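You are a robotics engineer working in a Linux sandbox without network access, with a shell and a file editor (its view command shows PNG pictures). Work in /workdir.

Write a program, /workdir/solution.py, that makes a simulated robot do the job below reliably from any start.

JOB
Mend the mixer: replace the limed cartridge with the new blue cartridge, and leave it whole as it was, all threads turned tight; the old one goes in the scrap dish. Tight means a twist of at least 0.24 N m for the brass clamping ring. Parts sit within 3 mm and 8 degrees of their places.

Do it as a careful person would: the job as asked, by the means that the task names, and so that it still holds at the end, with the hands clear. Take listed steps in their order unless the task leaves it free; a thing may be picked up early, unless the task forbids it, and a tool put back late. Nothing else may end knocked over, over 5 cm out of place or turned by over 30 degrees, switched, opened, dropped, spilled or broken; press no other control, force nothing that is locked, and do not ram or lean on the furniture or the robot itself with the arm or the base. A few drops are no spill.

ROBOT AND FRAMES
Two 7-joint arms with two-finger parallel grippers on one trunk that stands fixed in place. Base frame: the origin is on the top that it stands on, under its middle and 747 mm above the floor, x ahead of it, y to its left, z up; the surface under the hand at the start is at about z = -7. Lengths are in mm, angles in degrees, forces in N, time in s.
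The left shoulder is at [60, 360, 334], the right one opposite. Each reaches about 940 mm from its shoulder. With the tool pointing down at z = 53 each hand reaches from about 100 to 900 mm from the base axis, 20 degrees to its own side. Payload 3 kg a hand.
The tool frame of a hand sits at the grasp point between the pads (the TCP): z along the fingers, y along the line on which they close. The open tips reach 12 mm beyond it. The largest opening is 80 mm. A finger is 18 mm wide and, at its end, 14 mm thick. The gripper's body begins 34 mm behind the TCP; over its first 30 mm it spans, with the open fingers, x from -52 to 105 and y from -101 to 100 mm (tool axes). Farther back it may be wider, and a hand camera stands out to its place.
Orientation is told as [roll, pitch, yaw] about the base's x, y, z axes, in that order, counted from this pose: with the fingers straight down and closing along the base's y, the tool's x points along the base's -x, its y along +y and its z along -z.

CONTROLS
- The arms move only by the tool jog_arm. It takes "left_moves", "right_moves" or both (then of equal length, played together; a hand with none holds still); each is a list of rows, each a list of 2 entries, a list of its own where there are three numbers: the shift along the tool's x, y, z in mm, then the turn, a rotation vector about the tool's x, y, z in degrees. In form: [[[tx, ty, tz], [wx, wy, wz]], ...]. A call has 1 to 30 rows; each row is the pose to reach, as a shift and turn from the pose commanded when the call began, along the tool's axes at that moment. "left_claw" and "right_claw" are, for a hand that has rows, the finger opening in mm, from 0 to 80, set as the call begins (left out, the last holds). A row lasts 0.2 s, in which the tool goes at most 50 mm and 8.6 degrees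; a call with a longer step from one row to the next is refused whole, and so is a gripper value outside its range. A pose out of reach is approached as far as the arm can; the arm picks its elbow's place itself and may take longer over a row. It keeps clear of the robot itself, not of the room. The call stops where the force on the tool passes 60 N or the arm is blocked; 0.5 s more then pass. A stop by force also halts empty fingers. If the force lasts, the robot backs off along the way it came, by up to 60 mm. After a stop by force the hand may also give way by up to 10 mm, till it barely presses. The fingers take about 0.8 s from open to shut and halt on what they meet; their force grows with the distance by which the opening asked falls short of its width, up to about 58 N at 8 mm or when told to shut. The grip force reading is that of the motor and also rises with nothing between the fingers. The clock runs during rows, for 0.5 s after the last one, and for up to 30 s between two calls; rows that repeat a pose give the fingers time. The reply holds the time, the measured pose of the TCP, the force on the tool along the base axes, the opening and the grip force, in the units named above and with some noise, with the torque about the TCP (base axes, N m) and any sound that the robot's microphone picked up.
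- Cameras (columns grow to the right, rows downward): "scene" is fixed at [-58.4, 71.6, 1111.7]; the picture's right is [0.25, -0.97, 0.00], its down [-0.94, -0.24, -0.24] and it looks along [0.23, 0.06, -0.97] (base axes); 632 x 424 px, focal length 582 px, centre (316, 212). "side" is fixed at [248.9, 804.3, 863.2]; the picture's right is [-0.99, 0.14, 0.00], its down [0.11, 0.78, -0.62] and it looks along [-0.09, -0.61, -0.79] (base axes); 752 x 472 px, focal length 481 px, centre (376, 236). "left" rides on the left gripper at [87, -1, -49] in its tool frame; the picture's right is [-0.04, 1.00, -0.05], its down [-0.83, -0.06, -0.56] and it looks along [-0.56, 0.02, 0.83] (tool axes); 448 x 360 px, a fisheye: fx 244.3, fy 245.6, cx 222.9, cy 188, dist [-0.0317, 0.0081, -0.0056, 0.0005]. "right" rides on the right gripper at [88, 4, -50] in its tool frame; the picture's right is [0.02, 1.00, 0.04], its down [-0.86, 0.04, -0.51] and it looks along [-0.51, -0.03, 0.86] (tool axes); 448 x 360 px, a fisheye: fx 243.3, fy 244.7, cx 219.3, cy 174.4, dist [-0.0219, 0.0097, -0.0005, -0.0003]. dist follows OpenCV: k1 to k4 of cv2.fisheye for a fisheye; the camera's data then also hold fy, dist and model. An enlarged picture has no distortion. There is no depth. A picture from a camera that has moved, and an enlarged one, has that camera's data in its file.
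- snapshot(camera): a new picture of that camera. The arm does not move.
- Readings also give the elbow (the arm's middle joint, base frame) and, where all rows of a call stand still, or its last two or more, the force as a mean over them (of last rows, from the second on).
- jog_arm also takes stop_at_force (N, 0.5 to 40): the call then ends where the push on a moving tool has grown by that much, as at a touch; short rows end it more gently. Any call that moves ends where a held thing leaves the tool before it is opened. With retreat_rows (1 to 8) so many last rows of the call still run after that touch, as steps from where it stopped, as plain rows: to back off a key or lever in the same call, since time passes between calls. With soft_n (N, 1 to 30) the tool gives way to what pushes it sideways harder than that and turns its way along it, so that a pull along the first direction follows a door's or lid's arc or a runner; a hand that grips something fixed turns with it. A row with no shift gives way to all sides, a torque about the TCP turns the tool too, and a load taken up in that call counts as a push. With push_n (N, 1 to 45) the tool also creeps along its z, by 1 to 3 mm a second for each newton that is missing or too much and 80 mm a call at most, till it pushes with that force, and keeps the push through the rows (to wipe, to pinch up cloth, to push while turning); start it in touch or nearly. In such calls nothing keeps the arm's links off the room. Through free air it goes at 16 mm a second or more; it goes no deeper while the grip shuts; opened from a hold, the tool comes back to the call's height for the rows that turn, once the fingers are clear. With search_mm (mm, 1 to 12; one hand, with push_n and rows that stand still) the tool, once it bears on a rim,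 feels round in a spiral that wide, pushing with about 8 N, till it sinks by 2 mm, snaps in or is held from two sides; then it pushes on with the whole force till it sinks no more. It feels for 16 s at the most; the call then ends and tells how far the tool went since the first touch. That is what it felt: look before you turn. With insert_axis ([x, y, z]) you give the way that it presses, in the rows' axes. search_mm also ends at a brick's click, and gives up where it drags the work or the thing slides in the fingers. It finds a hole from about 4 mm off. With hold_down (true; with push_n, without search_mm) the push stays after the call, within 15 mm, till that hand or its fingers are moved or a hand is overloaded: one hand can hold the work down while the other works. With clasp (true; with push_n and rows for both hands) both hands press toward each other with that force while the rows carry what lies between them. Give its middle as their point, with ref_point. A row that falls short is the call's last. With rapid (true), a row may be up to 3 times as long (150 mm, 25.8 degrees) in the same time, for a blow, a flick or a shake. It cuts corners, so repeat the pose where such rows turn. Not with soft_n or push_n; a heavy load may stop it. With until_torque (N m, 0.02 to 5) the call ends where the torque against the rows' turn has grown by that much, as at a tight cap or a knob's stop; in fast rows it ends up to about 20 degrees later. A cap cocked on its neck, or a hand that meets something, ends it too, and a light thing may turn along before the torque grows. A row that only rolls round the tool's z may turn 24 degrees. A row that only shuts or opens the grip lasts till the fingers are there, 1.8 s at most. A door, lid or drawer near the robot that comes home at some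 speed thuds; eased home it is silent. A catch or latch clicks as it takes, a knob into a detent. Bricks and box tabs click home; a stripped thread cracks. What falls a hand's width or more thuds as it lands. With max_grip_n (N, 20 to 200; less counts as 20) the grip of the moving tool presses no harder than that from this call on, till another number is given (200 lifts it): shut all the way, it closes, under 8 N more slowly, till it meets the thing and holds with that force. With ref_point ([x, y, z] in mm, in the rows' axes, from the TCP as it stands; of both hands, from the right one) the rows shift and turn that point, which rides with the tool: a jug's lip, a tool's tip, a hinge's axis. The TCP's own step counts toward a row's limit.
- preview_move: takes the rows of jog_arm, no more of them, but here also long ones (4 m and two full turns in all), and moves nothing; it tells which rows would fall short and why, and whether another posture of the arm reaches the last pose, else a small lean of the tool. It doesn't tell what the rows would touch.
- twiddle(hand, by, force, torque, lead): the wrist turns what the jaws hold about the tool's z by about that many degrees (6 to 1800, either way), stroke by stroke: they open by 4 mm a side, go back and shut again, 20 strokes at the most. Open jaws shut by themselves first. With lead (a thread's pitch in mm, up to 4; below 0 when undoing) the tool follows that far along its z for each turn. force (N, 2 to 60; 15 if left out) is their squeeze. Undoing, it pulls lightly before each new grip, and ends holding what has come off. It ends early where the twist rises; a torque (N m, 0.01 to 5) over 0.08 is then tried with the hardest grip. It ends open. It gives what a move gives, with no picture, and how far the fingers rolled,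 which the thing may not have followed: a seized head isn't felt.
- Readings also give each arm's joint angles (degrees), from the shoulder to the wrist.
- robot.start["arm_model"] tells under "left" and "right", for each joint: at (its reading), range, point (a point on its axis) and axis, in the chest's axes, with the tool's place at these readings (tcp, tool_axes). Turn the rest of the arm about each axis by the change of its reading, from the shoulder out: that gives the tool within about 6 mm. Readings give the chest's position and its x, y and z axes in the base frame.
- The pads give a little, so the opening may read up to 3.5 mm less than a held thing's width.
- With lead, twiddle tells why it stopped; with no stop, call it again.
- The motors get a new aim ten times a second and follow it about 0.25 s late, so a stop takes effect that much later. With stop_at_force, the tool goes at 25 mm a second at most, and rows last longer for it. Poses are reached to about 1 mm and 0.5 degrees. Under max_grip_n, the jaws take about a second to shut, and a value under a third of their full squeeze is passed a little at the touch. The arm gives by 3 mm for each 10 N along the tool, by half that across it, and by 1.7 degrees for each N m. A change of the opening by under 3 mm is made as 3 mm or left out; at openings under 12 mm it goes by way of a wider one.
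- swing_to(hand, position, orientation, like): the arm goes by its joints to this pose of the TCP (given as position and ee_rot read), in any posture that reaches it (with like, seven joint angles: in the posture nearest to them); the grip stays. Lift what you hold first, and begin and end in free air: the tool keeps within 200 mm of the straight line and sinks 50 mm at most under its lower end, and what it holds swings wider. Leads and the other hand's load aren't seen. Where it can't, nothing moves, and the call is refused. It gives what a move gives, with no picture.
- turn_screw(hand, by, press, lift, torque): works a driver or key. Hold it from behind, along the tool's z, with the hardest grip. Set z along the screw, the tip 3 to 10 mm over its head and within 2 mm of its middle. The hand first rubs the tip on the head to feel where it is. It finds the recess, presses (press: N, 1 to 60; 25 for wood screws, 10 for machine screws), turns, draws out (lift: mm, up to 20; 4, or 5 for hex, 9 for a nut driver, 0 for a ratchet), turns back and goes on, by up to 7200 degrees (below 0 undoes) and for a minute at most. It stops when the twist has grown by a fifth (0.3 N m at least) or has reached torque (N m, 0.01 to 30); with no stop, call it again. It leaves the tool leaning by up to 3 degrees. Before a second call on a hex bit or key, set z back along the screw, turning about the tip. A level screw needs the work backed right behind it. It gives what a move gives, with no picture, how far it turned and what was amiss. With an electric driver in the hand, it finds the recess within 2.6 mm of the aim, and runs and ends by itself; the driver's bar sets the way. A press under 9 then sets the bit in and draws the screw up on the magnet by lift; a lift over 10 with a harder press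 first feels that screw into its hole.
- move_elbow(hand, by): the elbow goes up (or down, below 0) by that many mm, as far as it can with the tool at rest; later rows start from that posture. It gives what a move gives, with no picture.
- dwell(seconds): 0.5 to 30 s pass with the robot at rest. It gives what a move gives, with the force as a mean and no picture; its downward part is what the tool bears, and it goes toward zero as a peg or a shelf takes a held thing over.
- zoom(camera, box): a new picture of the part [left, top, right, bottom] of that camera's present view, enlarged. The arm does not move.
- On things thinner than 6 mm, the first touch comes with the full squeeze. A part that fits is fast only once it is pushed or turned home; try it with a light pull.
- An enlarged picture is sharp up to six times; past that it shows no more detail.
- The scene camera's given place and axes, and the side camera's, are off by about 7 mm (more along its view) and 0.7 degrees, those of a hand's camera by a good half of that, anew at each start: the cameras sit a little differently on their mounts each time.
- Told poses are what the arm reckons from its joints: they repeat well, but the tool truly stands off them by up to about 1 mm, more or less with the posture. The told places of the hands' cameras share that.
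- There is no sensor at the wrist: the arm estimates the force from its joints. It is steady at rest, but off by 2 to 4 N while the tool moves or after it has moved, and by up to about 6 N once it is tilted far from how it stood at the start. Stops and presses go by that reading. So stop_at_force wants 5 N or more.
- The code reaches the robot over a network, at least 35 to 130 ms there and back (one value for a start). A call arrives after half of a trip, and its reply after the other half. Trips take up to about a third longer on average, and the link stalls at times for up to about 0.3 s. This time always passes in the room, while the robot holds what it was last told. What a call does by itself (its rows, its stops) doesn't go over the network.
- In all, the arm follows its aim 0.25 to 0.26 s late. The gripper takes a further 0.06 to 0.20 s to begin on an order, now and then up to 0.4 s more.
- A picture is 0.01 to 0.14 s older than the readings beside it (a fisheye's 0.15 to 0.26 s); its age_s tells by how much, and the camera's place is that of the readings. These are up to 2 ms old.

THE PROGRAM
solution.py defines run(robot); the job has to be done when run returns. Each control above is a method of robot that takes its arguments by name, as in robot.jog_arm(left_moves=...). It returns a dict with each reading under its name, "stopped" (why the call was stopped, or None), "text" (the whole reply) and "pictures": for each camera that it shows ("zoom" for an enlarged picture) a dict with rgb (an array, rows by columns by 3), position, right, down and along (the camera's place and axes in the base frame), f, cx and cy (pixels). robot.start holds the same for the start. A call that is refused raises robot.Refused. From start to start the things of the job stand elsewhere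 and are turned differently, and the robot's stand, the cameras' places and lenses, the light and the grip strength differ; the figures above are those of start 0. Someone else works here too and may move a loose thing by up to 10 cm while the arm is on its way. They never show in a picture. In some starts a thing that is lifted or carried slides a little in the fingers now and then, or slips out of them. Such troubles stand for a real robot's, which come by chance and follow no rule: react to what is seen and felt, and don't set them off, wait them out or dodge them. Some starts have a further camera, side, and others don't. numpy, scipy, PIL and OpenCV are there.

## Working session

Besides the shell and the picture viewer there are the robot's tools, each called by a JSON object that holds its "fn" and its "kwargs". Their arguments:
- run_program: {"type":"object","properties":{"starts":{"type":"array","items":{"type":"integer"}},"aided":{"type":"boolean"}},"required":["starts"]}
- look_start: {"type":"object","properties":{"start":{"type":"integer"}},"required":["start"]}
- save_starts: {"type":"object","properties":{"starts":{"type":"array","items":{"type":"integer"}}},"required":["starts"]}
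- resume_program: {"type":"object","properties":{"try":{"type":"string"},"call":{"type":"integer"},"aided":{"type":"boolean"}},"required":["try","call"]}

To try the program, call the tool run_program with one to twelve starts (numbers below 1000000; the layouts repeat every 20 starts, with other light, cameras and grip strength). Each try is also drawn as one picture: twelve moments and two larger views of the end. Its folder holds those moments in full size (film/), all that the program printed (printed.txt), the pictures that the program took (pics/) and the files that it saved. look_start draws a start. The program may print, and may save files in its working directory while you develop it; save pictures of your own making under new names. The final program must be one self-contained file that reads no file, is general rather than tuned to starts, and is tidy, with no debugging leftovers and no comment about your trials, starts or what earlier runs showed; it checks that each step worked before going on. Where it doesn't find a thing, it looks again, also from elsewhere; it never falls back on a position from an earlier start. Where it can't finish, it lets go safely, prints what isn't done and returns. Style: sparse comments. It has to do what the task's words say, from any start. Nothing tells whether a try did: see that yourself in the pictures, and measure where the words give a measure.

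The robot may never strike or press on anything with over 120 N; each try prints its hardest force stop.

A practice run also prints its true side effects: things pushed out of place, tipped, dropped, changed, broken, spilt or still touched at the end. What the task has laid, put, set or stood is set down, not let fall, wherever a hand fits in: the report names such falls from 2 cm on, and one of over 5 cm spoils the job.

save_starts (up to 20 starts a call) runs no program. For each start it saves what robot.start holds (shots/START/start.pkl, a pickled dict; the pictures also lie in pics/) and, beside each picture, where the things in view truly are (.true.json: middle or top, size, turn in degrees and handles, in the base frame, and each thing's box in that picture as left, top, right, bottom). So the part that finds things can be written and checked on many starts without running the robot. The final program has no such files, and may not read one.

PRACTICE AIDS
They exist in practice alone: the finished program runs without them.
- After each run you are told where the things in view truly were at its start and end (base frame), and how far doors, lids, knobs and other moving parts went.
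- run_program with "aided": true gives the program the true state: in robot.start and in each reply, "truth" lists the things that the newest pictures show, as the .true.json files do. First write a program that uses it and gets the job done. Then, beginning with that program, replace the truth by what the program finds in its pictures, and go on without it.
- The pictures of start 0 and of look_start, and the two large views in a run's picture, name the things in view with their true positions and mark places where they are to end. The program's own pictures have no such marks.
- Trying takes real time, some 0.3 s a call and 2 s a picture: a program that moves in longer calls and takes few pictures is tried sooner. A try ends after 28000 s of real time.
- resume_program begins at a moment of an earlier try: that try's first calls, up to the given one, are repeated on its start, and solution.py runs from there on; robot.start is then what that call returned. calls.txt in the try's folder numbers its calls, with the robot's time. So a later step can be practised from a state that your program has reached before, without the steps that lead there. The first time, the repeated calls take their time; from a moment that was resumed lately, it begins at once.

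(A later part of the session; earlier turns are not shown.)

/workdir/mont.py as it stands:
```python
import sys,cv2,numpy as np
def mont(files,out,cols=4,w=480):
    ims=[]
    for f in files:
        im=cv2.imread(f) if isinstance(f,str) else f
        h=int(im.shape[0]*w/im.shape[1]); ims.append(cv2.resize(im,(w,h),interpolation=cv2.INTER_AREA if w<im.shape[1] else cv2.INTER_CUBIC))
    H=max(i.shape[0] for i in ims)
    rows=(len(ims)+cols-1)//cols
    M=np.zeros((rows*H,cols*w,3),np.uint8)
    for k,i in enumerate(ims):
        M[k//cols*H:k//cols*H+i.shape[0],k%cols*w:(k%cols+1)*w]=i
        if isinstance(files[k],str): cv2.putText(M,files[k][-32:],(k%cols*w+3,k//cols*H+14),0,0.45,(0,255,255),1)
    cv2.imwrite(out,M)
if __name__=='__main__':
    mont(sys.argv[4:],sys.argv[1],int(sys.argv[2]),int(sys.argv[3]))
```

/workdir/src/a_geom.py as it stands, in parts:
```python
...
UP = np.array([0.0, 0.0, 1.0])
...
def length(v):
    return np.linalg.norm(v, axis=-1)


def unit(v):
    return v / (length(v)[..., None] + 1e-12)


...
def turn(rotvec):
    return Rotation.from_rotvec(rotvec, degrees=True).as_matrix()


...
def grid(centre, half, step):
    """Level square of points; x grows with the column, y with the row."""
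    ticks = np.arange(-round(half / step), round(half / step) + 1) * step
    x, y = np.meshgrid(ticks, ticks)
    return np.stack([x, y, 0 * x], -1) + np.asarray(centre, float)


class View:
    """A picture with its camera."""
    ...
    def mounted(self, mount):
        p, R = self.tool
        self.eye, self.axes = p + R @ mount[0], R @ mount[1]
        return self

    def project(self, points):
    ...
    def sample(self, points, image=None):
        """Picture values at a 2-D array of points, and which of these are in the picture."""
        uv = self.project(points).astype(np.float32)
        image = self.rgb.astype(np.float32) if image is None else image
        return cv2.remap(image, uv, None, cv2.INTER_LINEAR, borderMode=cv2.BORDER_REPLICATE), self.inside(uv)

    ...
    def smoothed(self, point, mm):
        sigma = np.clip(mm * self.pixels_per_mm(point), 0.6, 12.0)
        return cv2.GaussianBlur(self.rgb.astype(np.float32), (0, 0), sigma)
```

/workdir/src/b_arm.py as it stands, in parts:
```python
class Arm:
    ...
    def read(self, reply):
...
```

{"fn": "run_program", "kwargs": {"starts": [20,21,22,23,24,25,26,27,28,29], "aided": true}}

```text
start 20: the program ran to its end; ended at 20 s after 36 calls; force stops 0; side effects: none; picture: runs/032_start20/film.png
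truly, at the start (base frame, mm): blue cartridge middle [252.0, 161.0, 33.0], turned -74.0 degrees; chrome shroud middle [199.0, 77.0, 119.0], turned -77.0 degrees; mixer lever middle [165.0, 69.0, 153.0], turned -77.0 degrees; scrap dish top [76.0, -139.0, -3.0], turned 12.0 degrees; basin mixer leaflet middle [474.0, 401.0, 122.0], turned -86.0 degrees
truly, at the end (base frame, mm): blue cartridge middle [252.0, 161.0, 33.0], turned -74.0 degrees; chrome shroud middle [199.0, 77.0, 119.0], turned -77.0 degrees; mixer lever middle [165.0, 69.0, 153.0], turned -77.0 degrees; scrap dish top [76.0, -139.0, -3.0], turned 12.0 degrees; basin mixer leaflet middle [474.0, 401.0, 122.0], turned -86.0 degrees
scene 0.97 [ -2.   1. -12.] (424, 632, 3)
hand 0.58 [ 24. -72. -12.]
hand 0.95 [ -8.  -2. -12.]
dish left r499 [(0, 0)]
dish right r221 [(0, 25)]
blue left r276 [(0, 0), (90, 0), (-90, 0), (0, 25)]
blue right r555 [(0, 0), (-90, 0), (90, 0), (0, 25), (0, -25)]
calls 36 time 18.2

start 21: the program ran to its end; ended at 20 s after 35 calls; force stops 0; side effects: none; picture: runs/032_start21/film.png
truly, at the start (base frame, mm): blue cartridge middle [325.0, 117.0, 29.0], turned -107.0 degrees; chrome shroud middle [260.0, 152.0, 105.0], turned -80.0 degrees; mixer lever middle [230.0, 147.0, 135.0], turned -80.0 degrees; scrap dish top [151.0, -195.0, -2.0], turned -88.0 degrees; basin mixer leaflet middle [580.0, 387.0, 126.0], turned -78.0 degrees
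truly, at the end (base frame, mm): blue cartridge middle [325.0, 117.0, 29.0], turned -107.0 degrees; chrome shroud middle [260.0, 152.0, 105.0], turned -80.0 degrees; mixer lever middle [230.0, 147.0, 135.0], turned -80.0 degrees; scrap dish top [151.0, -195.0, -2.0], turned -88.0 degrees; basin mixer leaflet middle [580.0, 387.0, 126.0], turned -78.0 degrees
scene 0.95 [ -1. -14.   8.] (424, 632, 3)
hand 0.57 [-106. -282.    8.]
hand 0.97 [0. 1. 8.]
dish left r562 [(-90, 0), (0, -25)]
dish right r188 [(0, 25)]
blue left r359 [(0, 0), (90, 0), (-90, 0), (0, 25), (0, -25)]
blue right r545 [(0, 0), (-90, 0), (90, 0), (0, 25), (0, -25)]
calls 35 time 17.9

start 22: the program ran to its end; ended at 20 s after 35 calls; force stops 0; side effects: none; picture: runs/032_start22/film.png
truly, at the start (base frame, mm): blue cartridge middle [105.0, 138.0, 28.0], turned -75.0 degrees; chrome shroud middle [265.0, 206.0, 111.0], turned -82.0 degrees; mixer lever middle [232.0, 201.0, 145.0], turned -82.0 degrees; scrap dish top [211.0, -18.0, -6.0], turned -132.0 degrees; basin mixer leaflet middle [512.0, 592.0, 114.0], turned -67.0 degrees
truly, at the end (base frame, mm): blue cartridge middle [105.0, 138.0, 28.0], turned -75.0 degrees; chrome shroud middle [265.0, 206.0, 111.0], turned -82.0 degrees; mixer lever middle [232.0, 201.0, 145.0], turned -82.0 degrees; scrap dish top [211.0, -18.0, -6.0], turned -132.0 degrees; basin mixer leaflet middle [512.0, 592.0, 114.0], turned -67.0 degrees
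scene 0.95 [ 2. 12. -3.] (424, 632, 3)
hand 0.60 [ -27. -201.   -3.]
hand 0.95 [ 0.  5. -3.]
dish left r407 [(0, 0), (90, 0), (-90, 0), (0, 25), (0, -25)]
dish right r373 [(0, 0), (-90, 0), (90, 0), (0, 25), (0, -25)]
blue left r226 [(0, 25)]
blue right r500 [(0, 0)]
calls 35 time 18.5

start 23: the program ran to its end; ended at 20 s after 35 calls; force stops 0; side effects: none; picture: runs/032_start23/film.png
truly, at the start (base frame, mm): blue cartridge middle [342.0, 18.0, 32.0], turned -160.0 degrees; chrome shroud middle [302.0, 125.0, 106.0], turned -93.0 degrees; mixer lever middle [272.0, 126.0, 136.0], turned -93.0 degrees; scrap dish top [208.0, -175.0, 2.0], turned -99.0 degrees; basin mixer leaflet middle [605.0, 282.0, 127.0], turned -113.0 degrees
truly, at the end (base frame, mm): blue cartridge middle [342.0, 18.0, 32.0], turned -160.0 degrees; chrome shroud middle [302.0, 125.0, 106.0], turned -93.0 degrees; mixer lever middle [272.0, 126.0, 136.0], turned -93.0 degrees; scrap dish top [208.0, -175.0, 2.0], turned -99.0 degrees
scene 0.96 [ 3. -6.  7.] (424, 632, 3)
hand 0.58 [  3. -79.   7.]
hand 0.96 [-3. -6.  7.]
dish left r555 [(0, 0), (90, 0), (-90, 0), (0, 25), (0, -25)]
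dish right r236 [(0, 25)]
blue left r443 [(0, 0), (90, 0), (-90, 0), (0, 25), (0, -25)]
blue right r471 [(0, 0), (-90, 0), (90, 0), (0, 25), (0, -25)]
calls 35 time 17.9

start 24: the program ran to its end; ended at 20 s after 35 calls; force stops 0; side effects: none; picture: runs/032_start24/film.png
truly, at the start (base frame, mm): blue cartridge middle [244.0, 48.0, 34.0], turned 164.0 degrees; chrome shroud middle [304.0, 216.0, 115.0], turned -87.0 degrees; mixer lever middle [271.0, 214.0, 148.0], turned -87.0 degrees; scrap dish top [257.0, -73.0, 0.0], turned -105.0 degrees; basin mixer leaflet middle [621.0, 606.0, 128.0], turned -103.0 degrees
truly, at the end (base frame, mm): blue cartridge middle [244.0, 48.0, 34.0], turned 164.0 degrees; chrome shroud middle [304.0, 216.0, 115.0], turned -87.0 degrees; mixer lever middle [271.0, 214.0, 148.0], turned -87.0 degrees; scrap dish top [257.0, -73.0, 0.0], turned -105.0 degrees
scene 0.97 [-8. -3. -6.] (424, 632, 3)
hand 0.59 [ -68. -259.   -6.]
hand 0.97 [-9. -6. -6.]
dish left r475 [(0, 0), (90, 0), (-90, 0), (0, 25), (0, -25)]
dish right r348 [(0, 0), (-90, 0), (90, 0), (0, 25), (0, -25)]
blue left r362 [(0, 0), (90, 0), (-90, 0), (0, 25), (0, -25)]
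blue right r447 [(0, 0), (-90, 0), (90, 0), (0, 25), (0, -25)]
calls 35 time 18.2

start 25: the program ran to its end; ended at 21 s after 35 calls; force stops 0; side effects: none; picture: runs/032_start25/film.png
truly, at the start (base frame, mm): blue cartridge middle [207.0, -163.0, 37.0], turned 34.0 degrees; chrome shroud middle [259.0, 57.0, 116.0], turned -77.0 degrees; mixer lever middle [228.0, 50.0, 148.0], turned -77.0 degrees; scrap dish top [406.0, 95.0, 4.0], turned -162.0 degrees; basin mixer leaflet middle [477.0, 521.0, 131.0], turned -86.0 degrees; red scrap dish middle [406.0, 95.0, 11.0], turned -162.0 degrees
truly, at the end (base frame, mm): blue cartridge middle [207.0, -163.0, 37.0], turned 34.0 degrees; chrome shroud middle [259.0, 57.0, 116.0], turned -77.0 degrees; mixer lever middle [228.0, 50.0, 148.0], turned -77.0 degrees; scrap dish top [406.0, 95.0, 4.0], turned -162.0 degrees; basin mixer leaflet middle [477.0, 521.0, 131.0], turned -86.0 degrees
scene 0.97 [  7. -18.  -5.] (424, 632, 3)
hand 0.97 [ 2.  3. -5.]
hand 0.97 [ 2.  0. -5.]
dish left r435 [(0, 0), (90, 0), (-90, 0), (0, 25), (0, -25)]
dish right r571 [(0, 0), (-90, 0), (90, 0), (0, 25), (0, -25)]
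blue left r543 [(0, 0), (90, 0), (-90, 0), (0, 25), (0, -25)]
blue right r245 [(0, 25)]
calls 35 time 18.0

start 26: the program ran to its end; ended at 21 s after 35 calls; force stops 0; side effects: none; picture: runs/032_start26/film.png
truly, at the start (base frame, mm): blue cartridge middle [162.0, 38.0, 26.0], turned 75.0 degrees; chrome shroud middle [305.0, 139.0, 101.0], turned -95.0 degrees; mixer lever middle [274.0, 141.0, 131.0], turned -95.0 degrees; scrap dish top [238.0, -96.0, -4.0], turned -120.0 degrees; basin mixer leaflet middle [660.0, 383.0, 121.0], turned -98.0 degrees
truly, at the end (base frame, mm): blue cartridge middle [162.0, 38.0, 26.0], turned 75.0 degrees; chrome shroud middle [305.0, 139.0, 101.0], turned -95.0 degrees; mixer lever middle [274.0, 141.0, 131.0], turned -95.0 degrees; scrap dish top [238.0, -96.0, -4.0], turned -120.0 degrees
scene 0.96 [-7.  3. 12.] (424, 632, 3)
hand 0.58 [  -9. -217.   12.]
hand 0.94 [-2.  4. 12.]
dish left r489 [(0, 0), (90, 0), (-90, 0), (0, 25), (0, -25)]
dish right r318 [(0, 0), (-90, 0), (90, 0), (0, 25)]
blue left r337 [(0, 0), (90, 0), (-90, 0), (0, 25), (0, -25)]
blue right r410 [(0, 0), (-90, 0), (90, 0), (0, 25), (0, -25)]
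calls 35 time 18.3

start 27: the program ran to its end; ended at 19 s after 35 calls; force stops 0; side effects: none; picture: runs/032_start27/film.png
truly, at the start (base frame, mm): blue cartridge middle [142.0, 140.0, 26.0], turned -151.0 degrees; chrome shroud middle [222.0, 204.0, 104.0], turned -76.0 degrees; mixer lever middle [191.0, 196.0, 136.0], turned -76.0 degrees; scrap dish top [171.0, -70.0, -6.0], turned -42.0 degrees; basin mixer leaflet middle [440.0, 552.0, 123.0], turned -91.0 degrees
truly, at the end (base frame, mm): blue cartridge middle [142.0, 140.0, 26.0], turned -151.0 degrees; chrome shroud middle [222.0, 204.0, 104.0], turned -76.0 degrees; mixer lever middle [191.0, 196.0, 136.0], turned -76.0 degrees; scrap dish top [171.0, -70.0, -6.0], turned -42.0 degrees; basin mixer leaflet middle [440.0, 552.0, 123.0], turned -91.0 degrees
scene 0.96 [-5. -5.  7.] (424, 632, 3)
hand 0.57 [ -33. -246.    7.]
hand 0.97 [  0. -10.   7.]
dish left r444 [(0, 0), (90, 0), (-90, 0), (0, 25), (0, -25)]
dish right r310 [(0, 0), (-90, 0), (90, 0), (0, 25)]
blue left r234 [(0, 25)]
blue right r506 [(0, 0), (-90, 0), (90, 0), (0, -25)]
calls 35 time 17.6

start 28: the program ran to its end; ended at 19 s after 35 calls; force stops 0; side effects: none; picture: runs/032_start28/film.png
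truly, at the start (base frame, mm): blue cartridge middle [389.0, -23.0, 33.0], turned 83.0 degrees; chrome shroud middle [323.0, 91.0, 119.0], turned -95.0 degrees; mixer lever middle [288.0, 94.0, 154.0], turned -95.0 degrees; scrap dish top [215.0, -73.0, -3.0], turned -43.0 degrees; basin mixer leaflet middle [632.0, 339.0, 121.0], turned -104.0 degrees
truly, at the end (base frame, mm): blue cartridge middle [389.0, -23.0, 33.0], turned 83.0 degrees; chrome shroud middle [323.0, 91.0, 119.0], turned -95.0 degrees; mixer lever middle [288.0, 94.0, 154.0], turned -95.0 degrees; scrap dish top [215.0, -73.0, -3.0], turned -43.0 degrees
scene 0.95 [ 12.  -6. -13.] (424, 632, 3)
hand 0.60 [ -97. -134.  -13.]
hand 0.94 [  6.  -9. -13.]
dish left r459 [(0, 0), (90, 0), (-90, 0), (0, 25), (0, -25)]
dish right r326 [(0, 0), (-90, 0), (90, 0), (0, 25)]
blue left r504 [(0, 0), (90, 0), (-90, 0), (0, 25), (0, -25)]
blue right r470 [(0, 0), (-90, 0), (90, 0), (0, 25), (0, -25)]
calls 35 time 17.5

start 29: the program ran to its end; ended at 19 s after 35 calls; force stops 0; side effects: none; picture: runs/032_start29/film.png
truly, at the start (base frame, mm): blue cartridge middle [333.0, 15.0, 34.0], turned 160.0 degrees; chrome shroud middle [279.0, -79.0, 112.0], turned -102.0 degrees; mixer lever middle [248.0, -73.0, 144.0], turned -102.0 degrees; scrap dish top [76.0, -157.0, 1.0], turned -166.0 degrees; basin mixer leaflet middle [626.0, 85.0, 140.0], turned -87.0 degrees
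truly, at the end (base frame, mm): blue cartridge middle [333.0, 15.0, 34.0], turned 160.0 degrees; chrome shroud middle [279.0, -79.0, 112.0], turned -102.0 degrees; mixer lever middle [248.0, -73.0, 144.0], turned -102.0 degrees; scrap dish top [76.0, -157.0, 1.0], turned -166.0 degrees
scene 0.96 [ 3.  7. -2.] (424, 632, 3)
hand 0.96 [-3. -4. -2.]
hand 0.54 [ 24. 116.  -2.]
dish left r517 []
dish right r203 [(0, 25)]
blue left r439 [(0, 0), (90, 0), (-90, 0), (0, 25), (0, -25)]
blue right r463 [(0, 0), (-90, 0), (90, 0), (0, 25), (0, -25)]
calls 35 time 17.4
```

```bash
cd /workdir && cat > dv.py <<'E'
import pickle,glob,time,sys,os
from mont import mont
for f in sorted(glob.glob('/workdir/src/[a-y]_*.py')): exec(open(f).read())
np.set_printoptions(precision=2,suppress=True,linewidth=200)
def load(d):
    out=[]
    for w,n,t,x in pickle.load(open(d+'/views.pkl','rb')):
        v=View(x['lens']); v.__dict__.update(x); v.who,v.n,v.T=w,n,t; out.append(v)
    return out
def bgr(x): return np.ascontiguousarray(np.clip(x,0,255).astype(np.uint8)[...,::-1])
def g3(x): return bgr(np.dstack([x]*3))
E
cat > t1.py <<'E'
from dv import *
ims=[]
for d in sorted(glob.glob('runs/032_*'))[:10:2]:
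    V=load(d); G=grid([300,0,0],450,3)
    for v in (V[0],V[2],V[4]):
        rgb,ok=v.sample(G); ims.append(bgr(rgb*ok[...,None]))
    for v in (V[0],V[2],V[4]):
        rgb,ok=v.sample(G,v.smoothed(G[150,150],2)); L=np.log(rgb+8); ch=np.stack([L[...,0]-L[...,1],L[...,2]-L[...,1]],-1)
        m=np.median(ch[80:220,80:220][ok[80:220,80:220]],0); ims.append(g3(length(ch-m)*600*ok)); print(m,end=' ')
    print()
mont(ims,'/tmp/m.png',6,300)
E
python3 t1.py
```

```text
[ 0.11 -0.32] [ 0.2  -0.47] [ 0.19 -0.46] 
[ 0.1  -0.24] [ 0.23 -0.24] [ 0.24 -0.24] 
[ 0.13 -0.34] [ 0.1  -0.38] [ 0.09 -0.36] 
[ 0.15 -0.27] [ 0.12 -0.3 ] [ 0.11 -0.29] 
[ 0.15 -0.3 ] [ 0.14 -0.34] [ 0.13 -0.31] 
```

View /tmp/m.png

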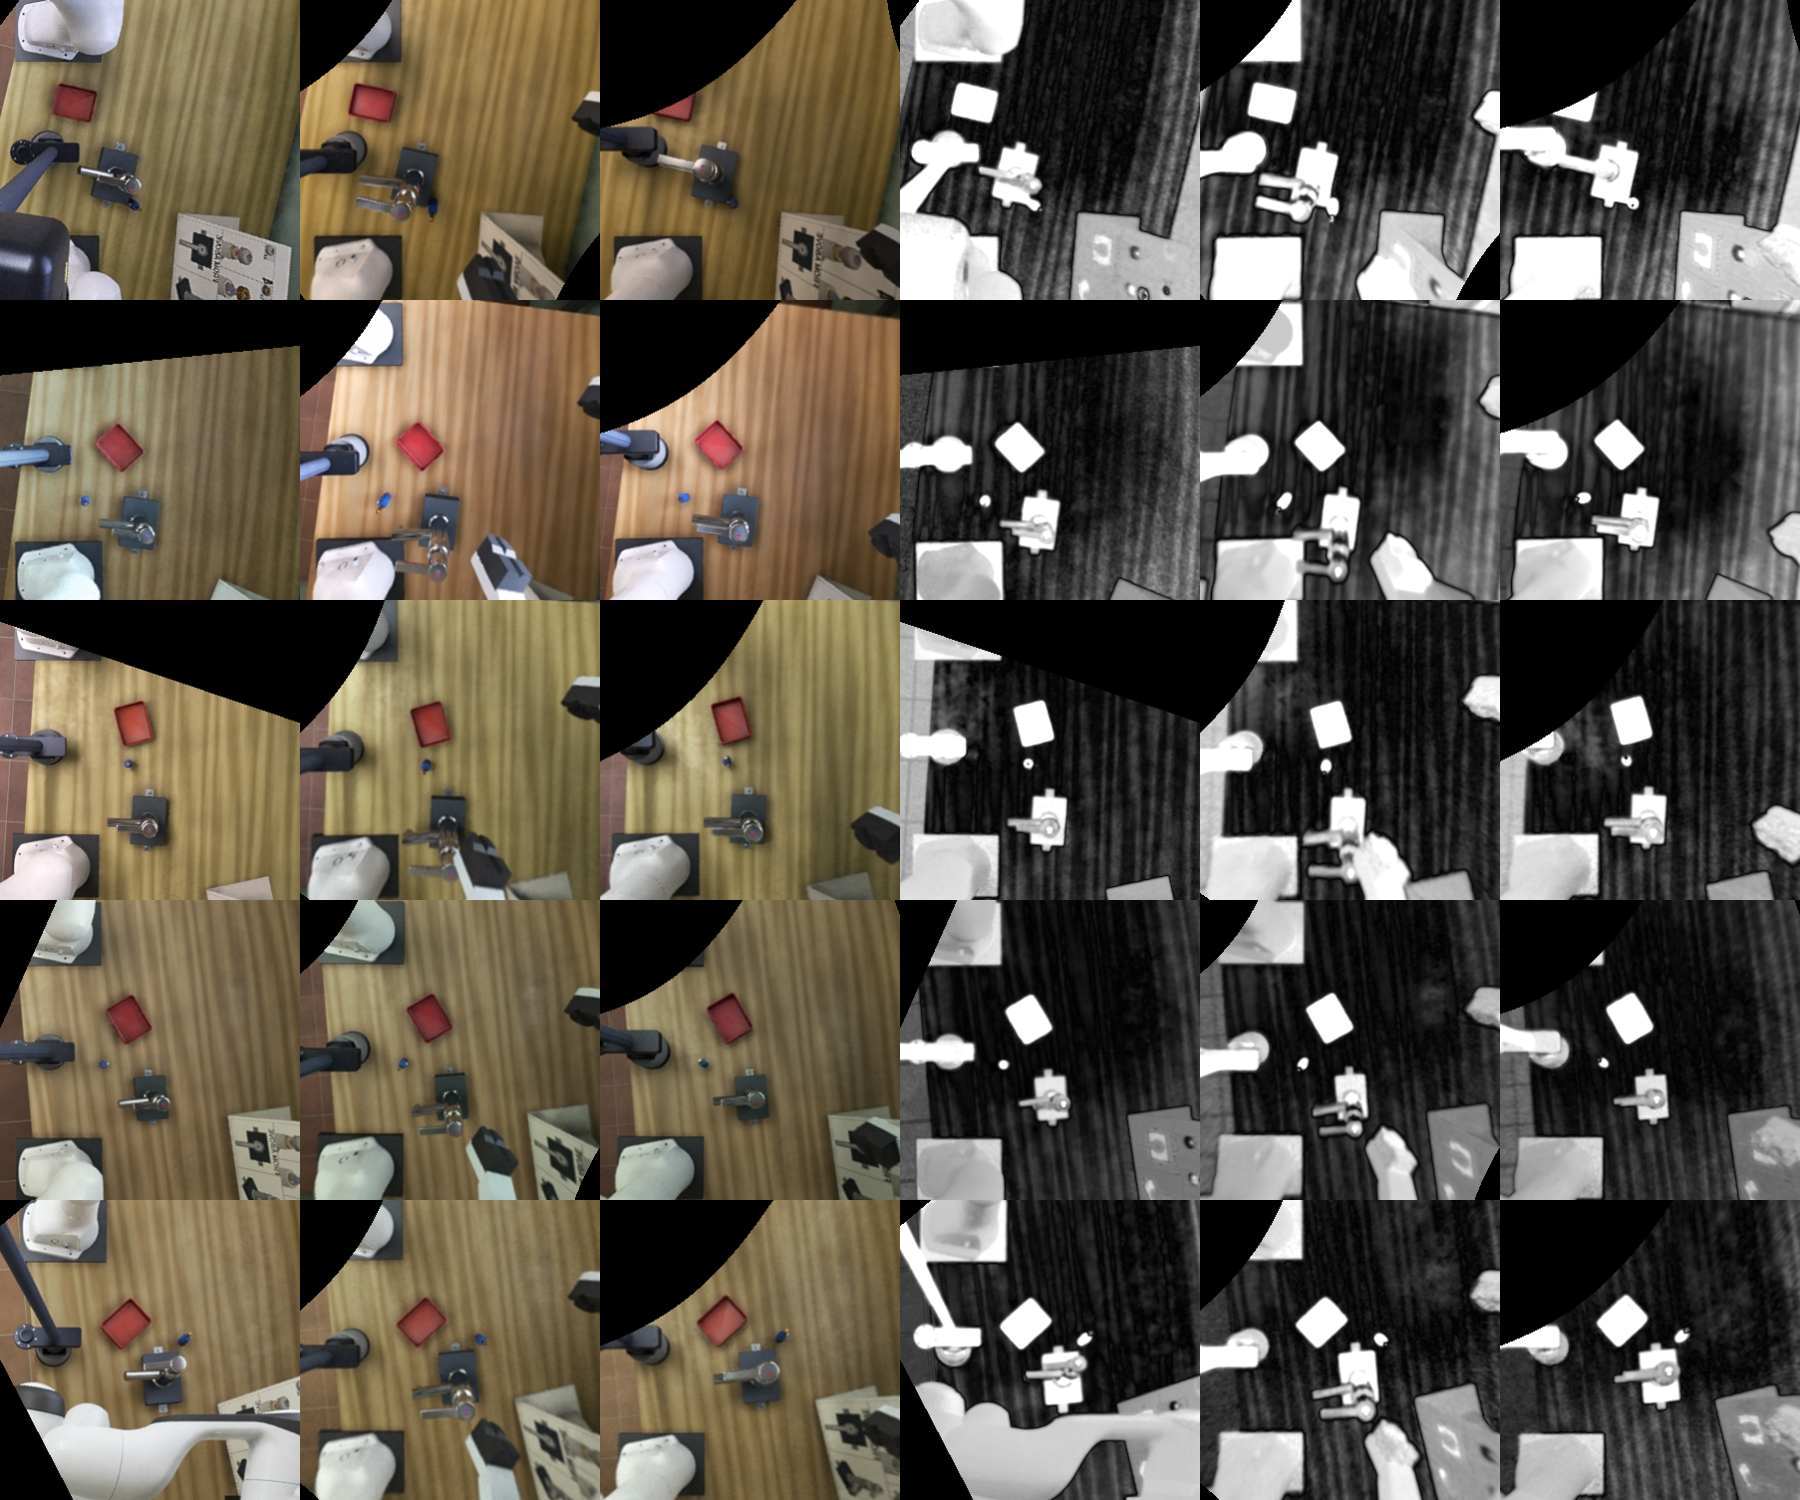

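```bash
cd /workdir && for d in runs/01[6-9]* runs/02* runs/030*; do echo $d $(ls $d/pics | grep -v ^000 | grep png | tr '\n' ' '); done; python3 mont.py /tmp/m.png 8 240 $(ls runs/01[7-9]*/pics/*zoom.png runs/02*/pics/*zoom.png | head -48)
```

```text
runs/016_start16 026_zoom.png 029_zoom.png 032_zoom.png 034_zoom.png 036_zoom.png 039_zoom.png
runs/017_start16 032_zoom.png
runs/018_start16 040_right.png 041_zoom.png 045_right.png 046_zoom.png 051_zoom.png 053_zoom.png 055_zoom.png 058_zoom.png
runs/019_start16 071_zoom.png 083_zoom.png 095_zoom.png 107_zoom.png 118_zoom.png 128_right.png 129_zoom.png 132_right.png 133_zoom.png
runs/020_start16 121_zoom.png 123_zoom.png 125_zoom.png 127_zoom.png 129_zoom.png 131_zoom.png 134_zoom.png
runs/021_start16 121_zoom.png 123_right.png
runs/022_start16
runs/023_start16 125_right.png
runs/024_start16 147_right.png 148_zoom.png 152_right.png 153_zoom.png 156_zoom.png 167_zoom.png
runs/025_start16 181_right.png 182_zoom.png 187_right.png 188_zoom.png
runs/026_start16 199_zoom.png 201_zoom.png 204_zoom.png 216_zoom.png 218_zoom.png 220_zoom.png 222_zoom.png 229_zoom.png 235_zoom.png 242_zoom.png 249_zoom.png 256_zoom.png 262_zoom.png 264_zoom.png 266_zoom.png 268_zoom.png
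runs/027_start16 281_zoom.png 286_zoom.png 302_zoom.png 306_zoom.png 311_zoom.png
runs/028_start16 282_zoom.png 284_zoom.png 293_zoom.png
runs/029_start16 283_zoom.png 285_zoom.png 289_zoom.png 299_zoom.png
runs/030_start16 027_zoom.pngls: cannot access 'runs/022_start16/pics': No such file or directory
```

View /tmp/m.png

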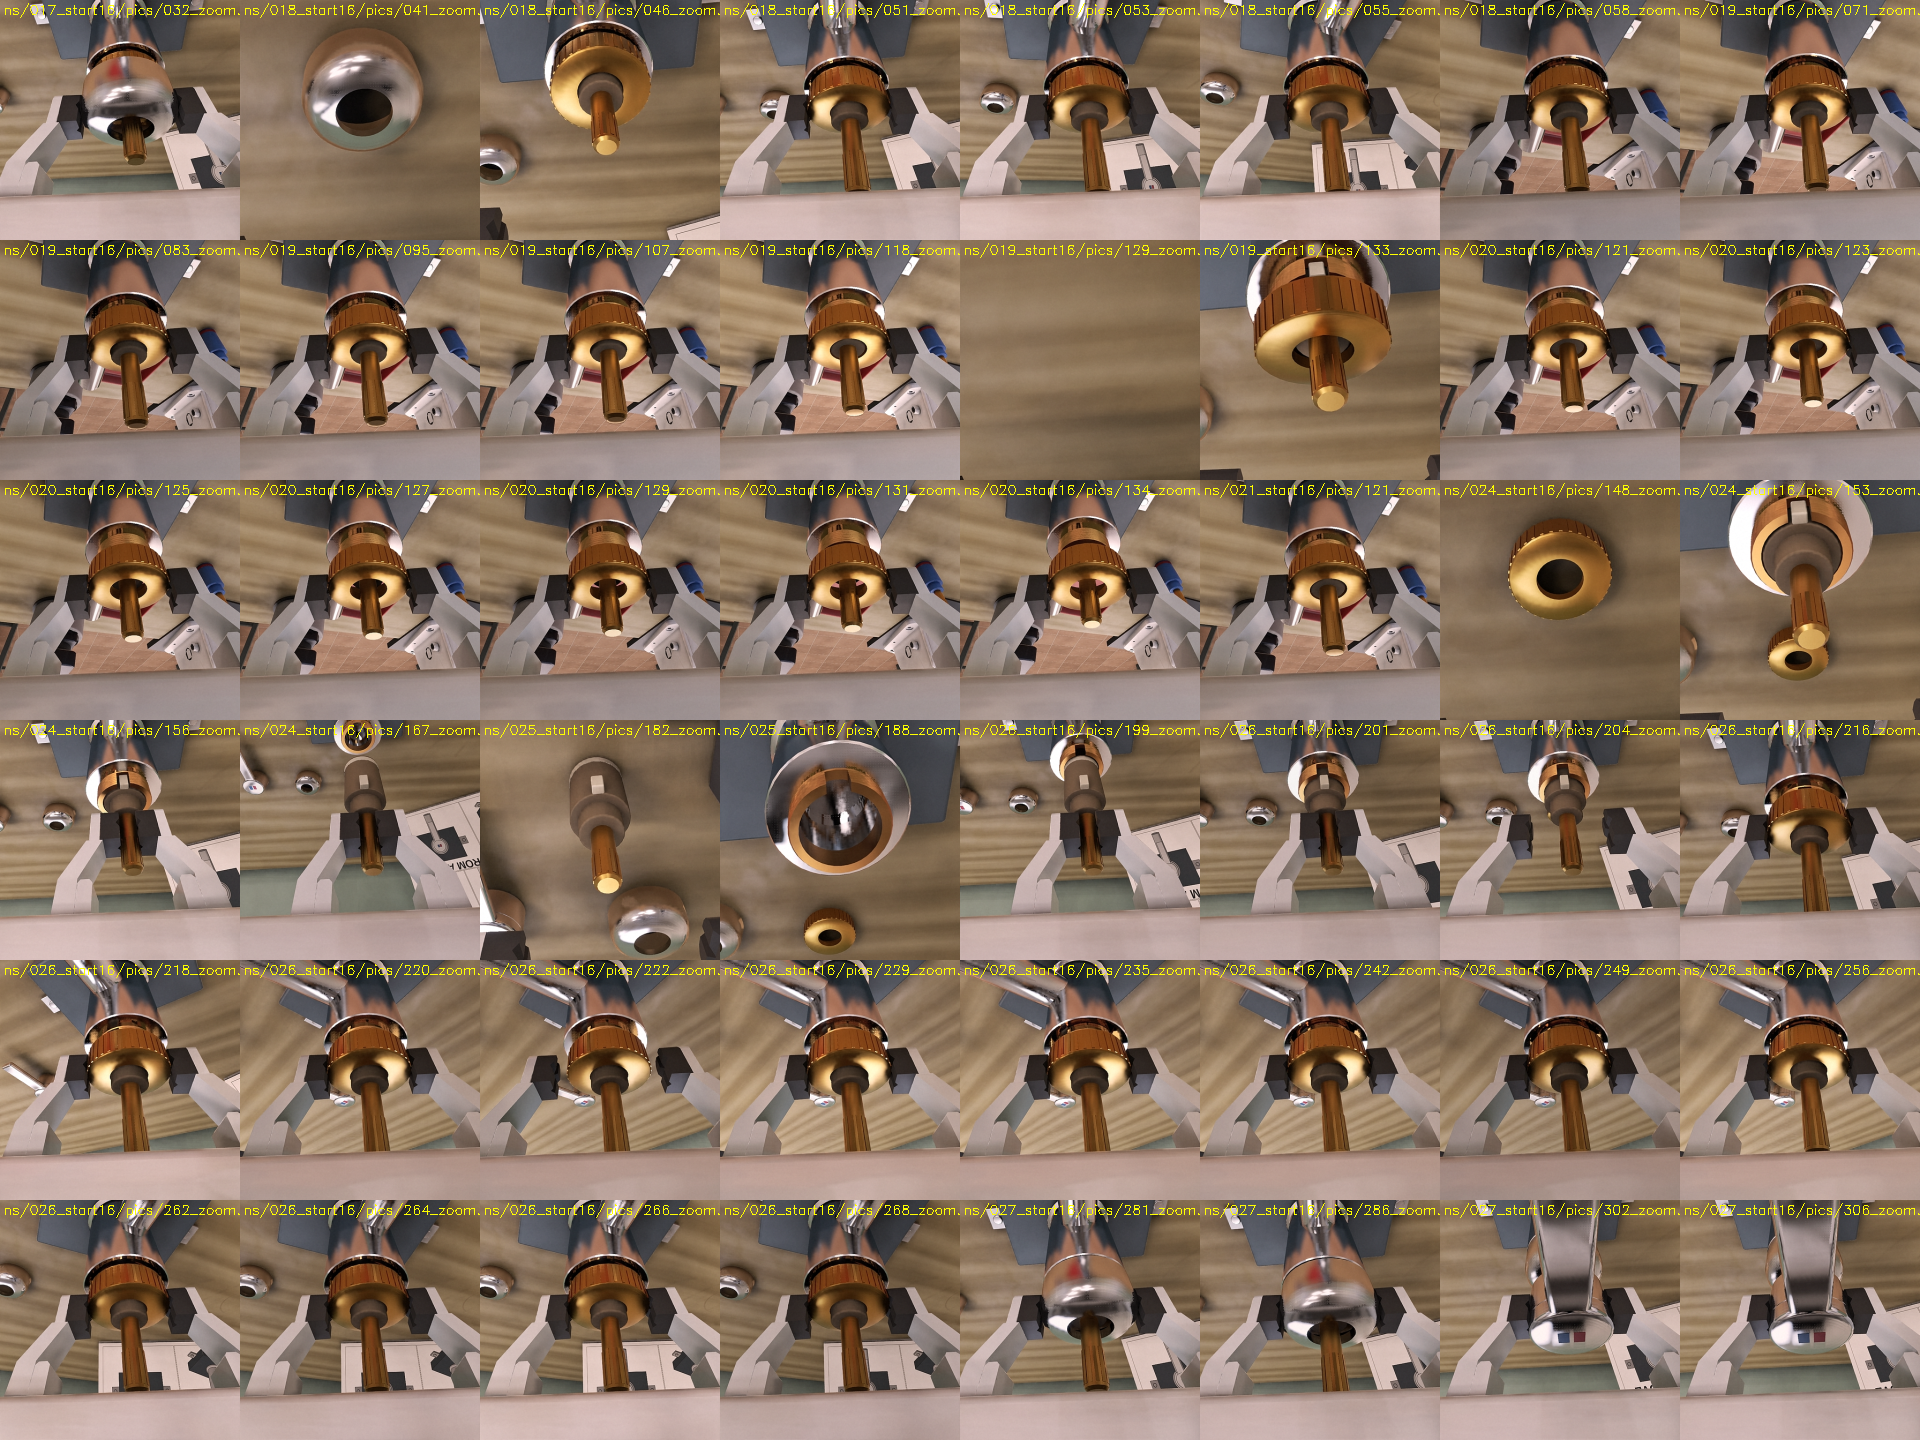

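```bash
cd /workdir && cat > src/d_shapes.py <<'E'

class Shape:
    """A turned part: its outer profile from the foot up and the circles that show as edges, as (radius, height)."""

    def __init__(self, profile, rims):
        self.profile, self.rims = np.array(profile, float), np.array(rims, float)
        self.radius, self.height = self.profile.max(0)

    def scaled(self, scale):
        return Shape(self.profile * scale, self.rims * scale)

    def outline(self, foot, axis, eye):
        """Points on the edges that are seen from eye, and the direction across the edge at each."""
        eye_h = (eye - foot) @ axis
        eye_r = length(eye - foot - eye_h * axis)
        front = unit(eye - foot - eye_h * axis)
        local_eye = np.array([eye_r, 0.0, eye_h])
        points, normals = [], []
        for r, h in self.rims:
            angle = np.linspace(0, 2 * np.pi, int(14 + 1.6 * r), endpoint=False)
            radial = np.column_stack([np.cos(angle), np.sin(angle), 0 * angle])
            points.append(r * radial + h * UP)
            normals.append(unit(np.cross(np.cross(UP, radial), local_eye - points[-1])))
        for a, b in zip(self.profile, self.profile[1:]):
            up, out = unit(b - a) * [-1, 1]
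            cos = (out * a[0] - up * (eye_h - a[1])) / (out * eye_r + 1e-9)
            if abs(cos) < 1:
                count = int(np.ceil(length(b - a) / 2))
                r, h = (a + (np.arange(count)[:, None] + 0.5) / count * (b - a)).T
                for sin in np.sqrt(1 - cos ** 2) * np.array([1, -1]):
                    points.append(np.column_stack([r * cos, r * sin, h]))
                    normals.append(np.tile([out * cos, out * sin, up], (count, 1)))
        points, normals = np.vstack(points), np.vstack(normals)
        rays = points[:, None] + unit(local_eye - points)[:, None] * np.geomspace(1, 80, 24)[:, None]
        wall = np.interp(rays[..., 2], self.profile[:, 1], self.profile[:, 0], left=0, right=0)
        seen = (length(rays[..., :2]) > wall - 0.25).all(1)
        frame = np.array([front, np.cross(axis, front), axis])
        return foot + points[seen] @ frame, normals[seen] @ frame


HUB = Shape([(19, 0), (19, 24), (20.1, 24.2), (20.1, 26), (19, 27)], [(19, 0), (19.6, 26.6)])
SHROUD = Shape([(25.4, 0), (25.4, 13), (24.6, 17), (22.5, 20.5), (19, 23), (15, 24), (11, 24.3)], [(25.4, 0), (11, 24.3)])
RING = Shape([(21.8, 0), (21.8, 13.3)], [(21.8, 0), (21.8, 13.3), (9.7, 13.3)])
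CARTRIDGE = Shape([(13, 0), (13, 36), (9, 36.1), (9, 44.5), (4.5, 44.6), (4.5, 76.6)],
                  [(13, 0), (13, 36), (9, 44.5), (4.5, 44.7), (4.3, 76.6)])
NECK = Shape([(25, -14), (25, 0), (17, 0.1), (17, 7)], [(25, 0), (17, 7), (13.7, 7)])

E
cat > t2.py <<'E'
from dv import *
import json
X=pickle.load(open('runs/031_start16/data.pkl','rb')); told=X['mount']['right']
mount=(told[0]+[-3.6,-2.35,-6.17],turn([0.09,-0.1,-0.26])@told[1])
def old(f):
    j=json.load(open(f+'.json')); j['rgb']=cv2.imread(f+'.png')[...,::-1].copy(); v=View(j)
    R=v.axes@told[1].T; v.tool=(v.eye-R@told[0],R); return v.mounted(mount)
def side(v,foot,H):
    # picture resampled in the vertical plane through the axis, square to the view
    f=unit((v.eye-foot)*[1,1,0]); s=np.cross(UP,f)
def draw(v,sh,foot,axis=UP,k=2):
    im=cv2.resize(bgr(v.rgb),None,fx=k,fy=k,interpolation=cv2.INTER_CUBIC)
    P,N=sh.outline(np.array(foot,float),axis,v.eye); uv=(v.project(P)+.5)*k-.5
    for q in uv: cv2.circle(im,tuple(np.round(q).astype(int)),1,(0,255,0),-1)
    c=(uv.min(0)+uv.max(0))/2; h=(uv.max(0)-uv.min(0)).max()*.58
    return cv2.getRectSubPix(im,(int(2*h),int(2*h)),tuple(map(float,c)))
L=[('018_start16/pics/041',SHROUD,(450,-80,-3)),('017_start16/pics/032',SHROUD,(294,3.5,115)),('027_start16/pics/286',SHROUD,(294,3.5,107)),('024_start16/pics/148',RING,(449,19,-3)),('018_start16/pics/046',RING,(294,3.5,108)),('025_start16/pics/182',CARTRIDGE,(350,-120,-3)),('024_start16/pics/153',CARTRIDGE,(294,3.5,80)),('025_start16/pics/188',NECK,(294,3.5,106))]
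if __name__=='__main__':
    ims=[draw(old('runs/'+f+'_zoom'),sh,ft) for f,sh,ft in L]
    for d in [d for d in X['D'] if d['tag']=='marks'][5:6]:
        v=View(d['pic']); R=v.axes@told[1].T; v.tool=(v.eye-R@told[0],R); ims.append(draw(v.mounted(mount),HUB,(294,3.5,138)))
    mont(ims,'/tmp/m.png',3,560)
E
python3 t2.py
```

```text
(no output)
```

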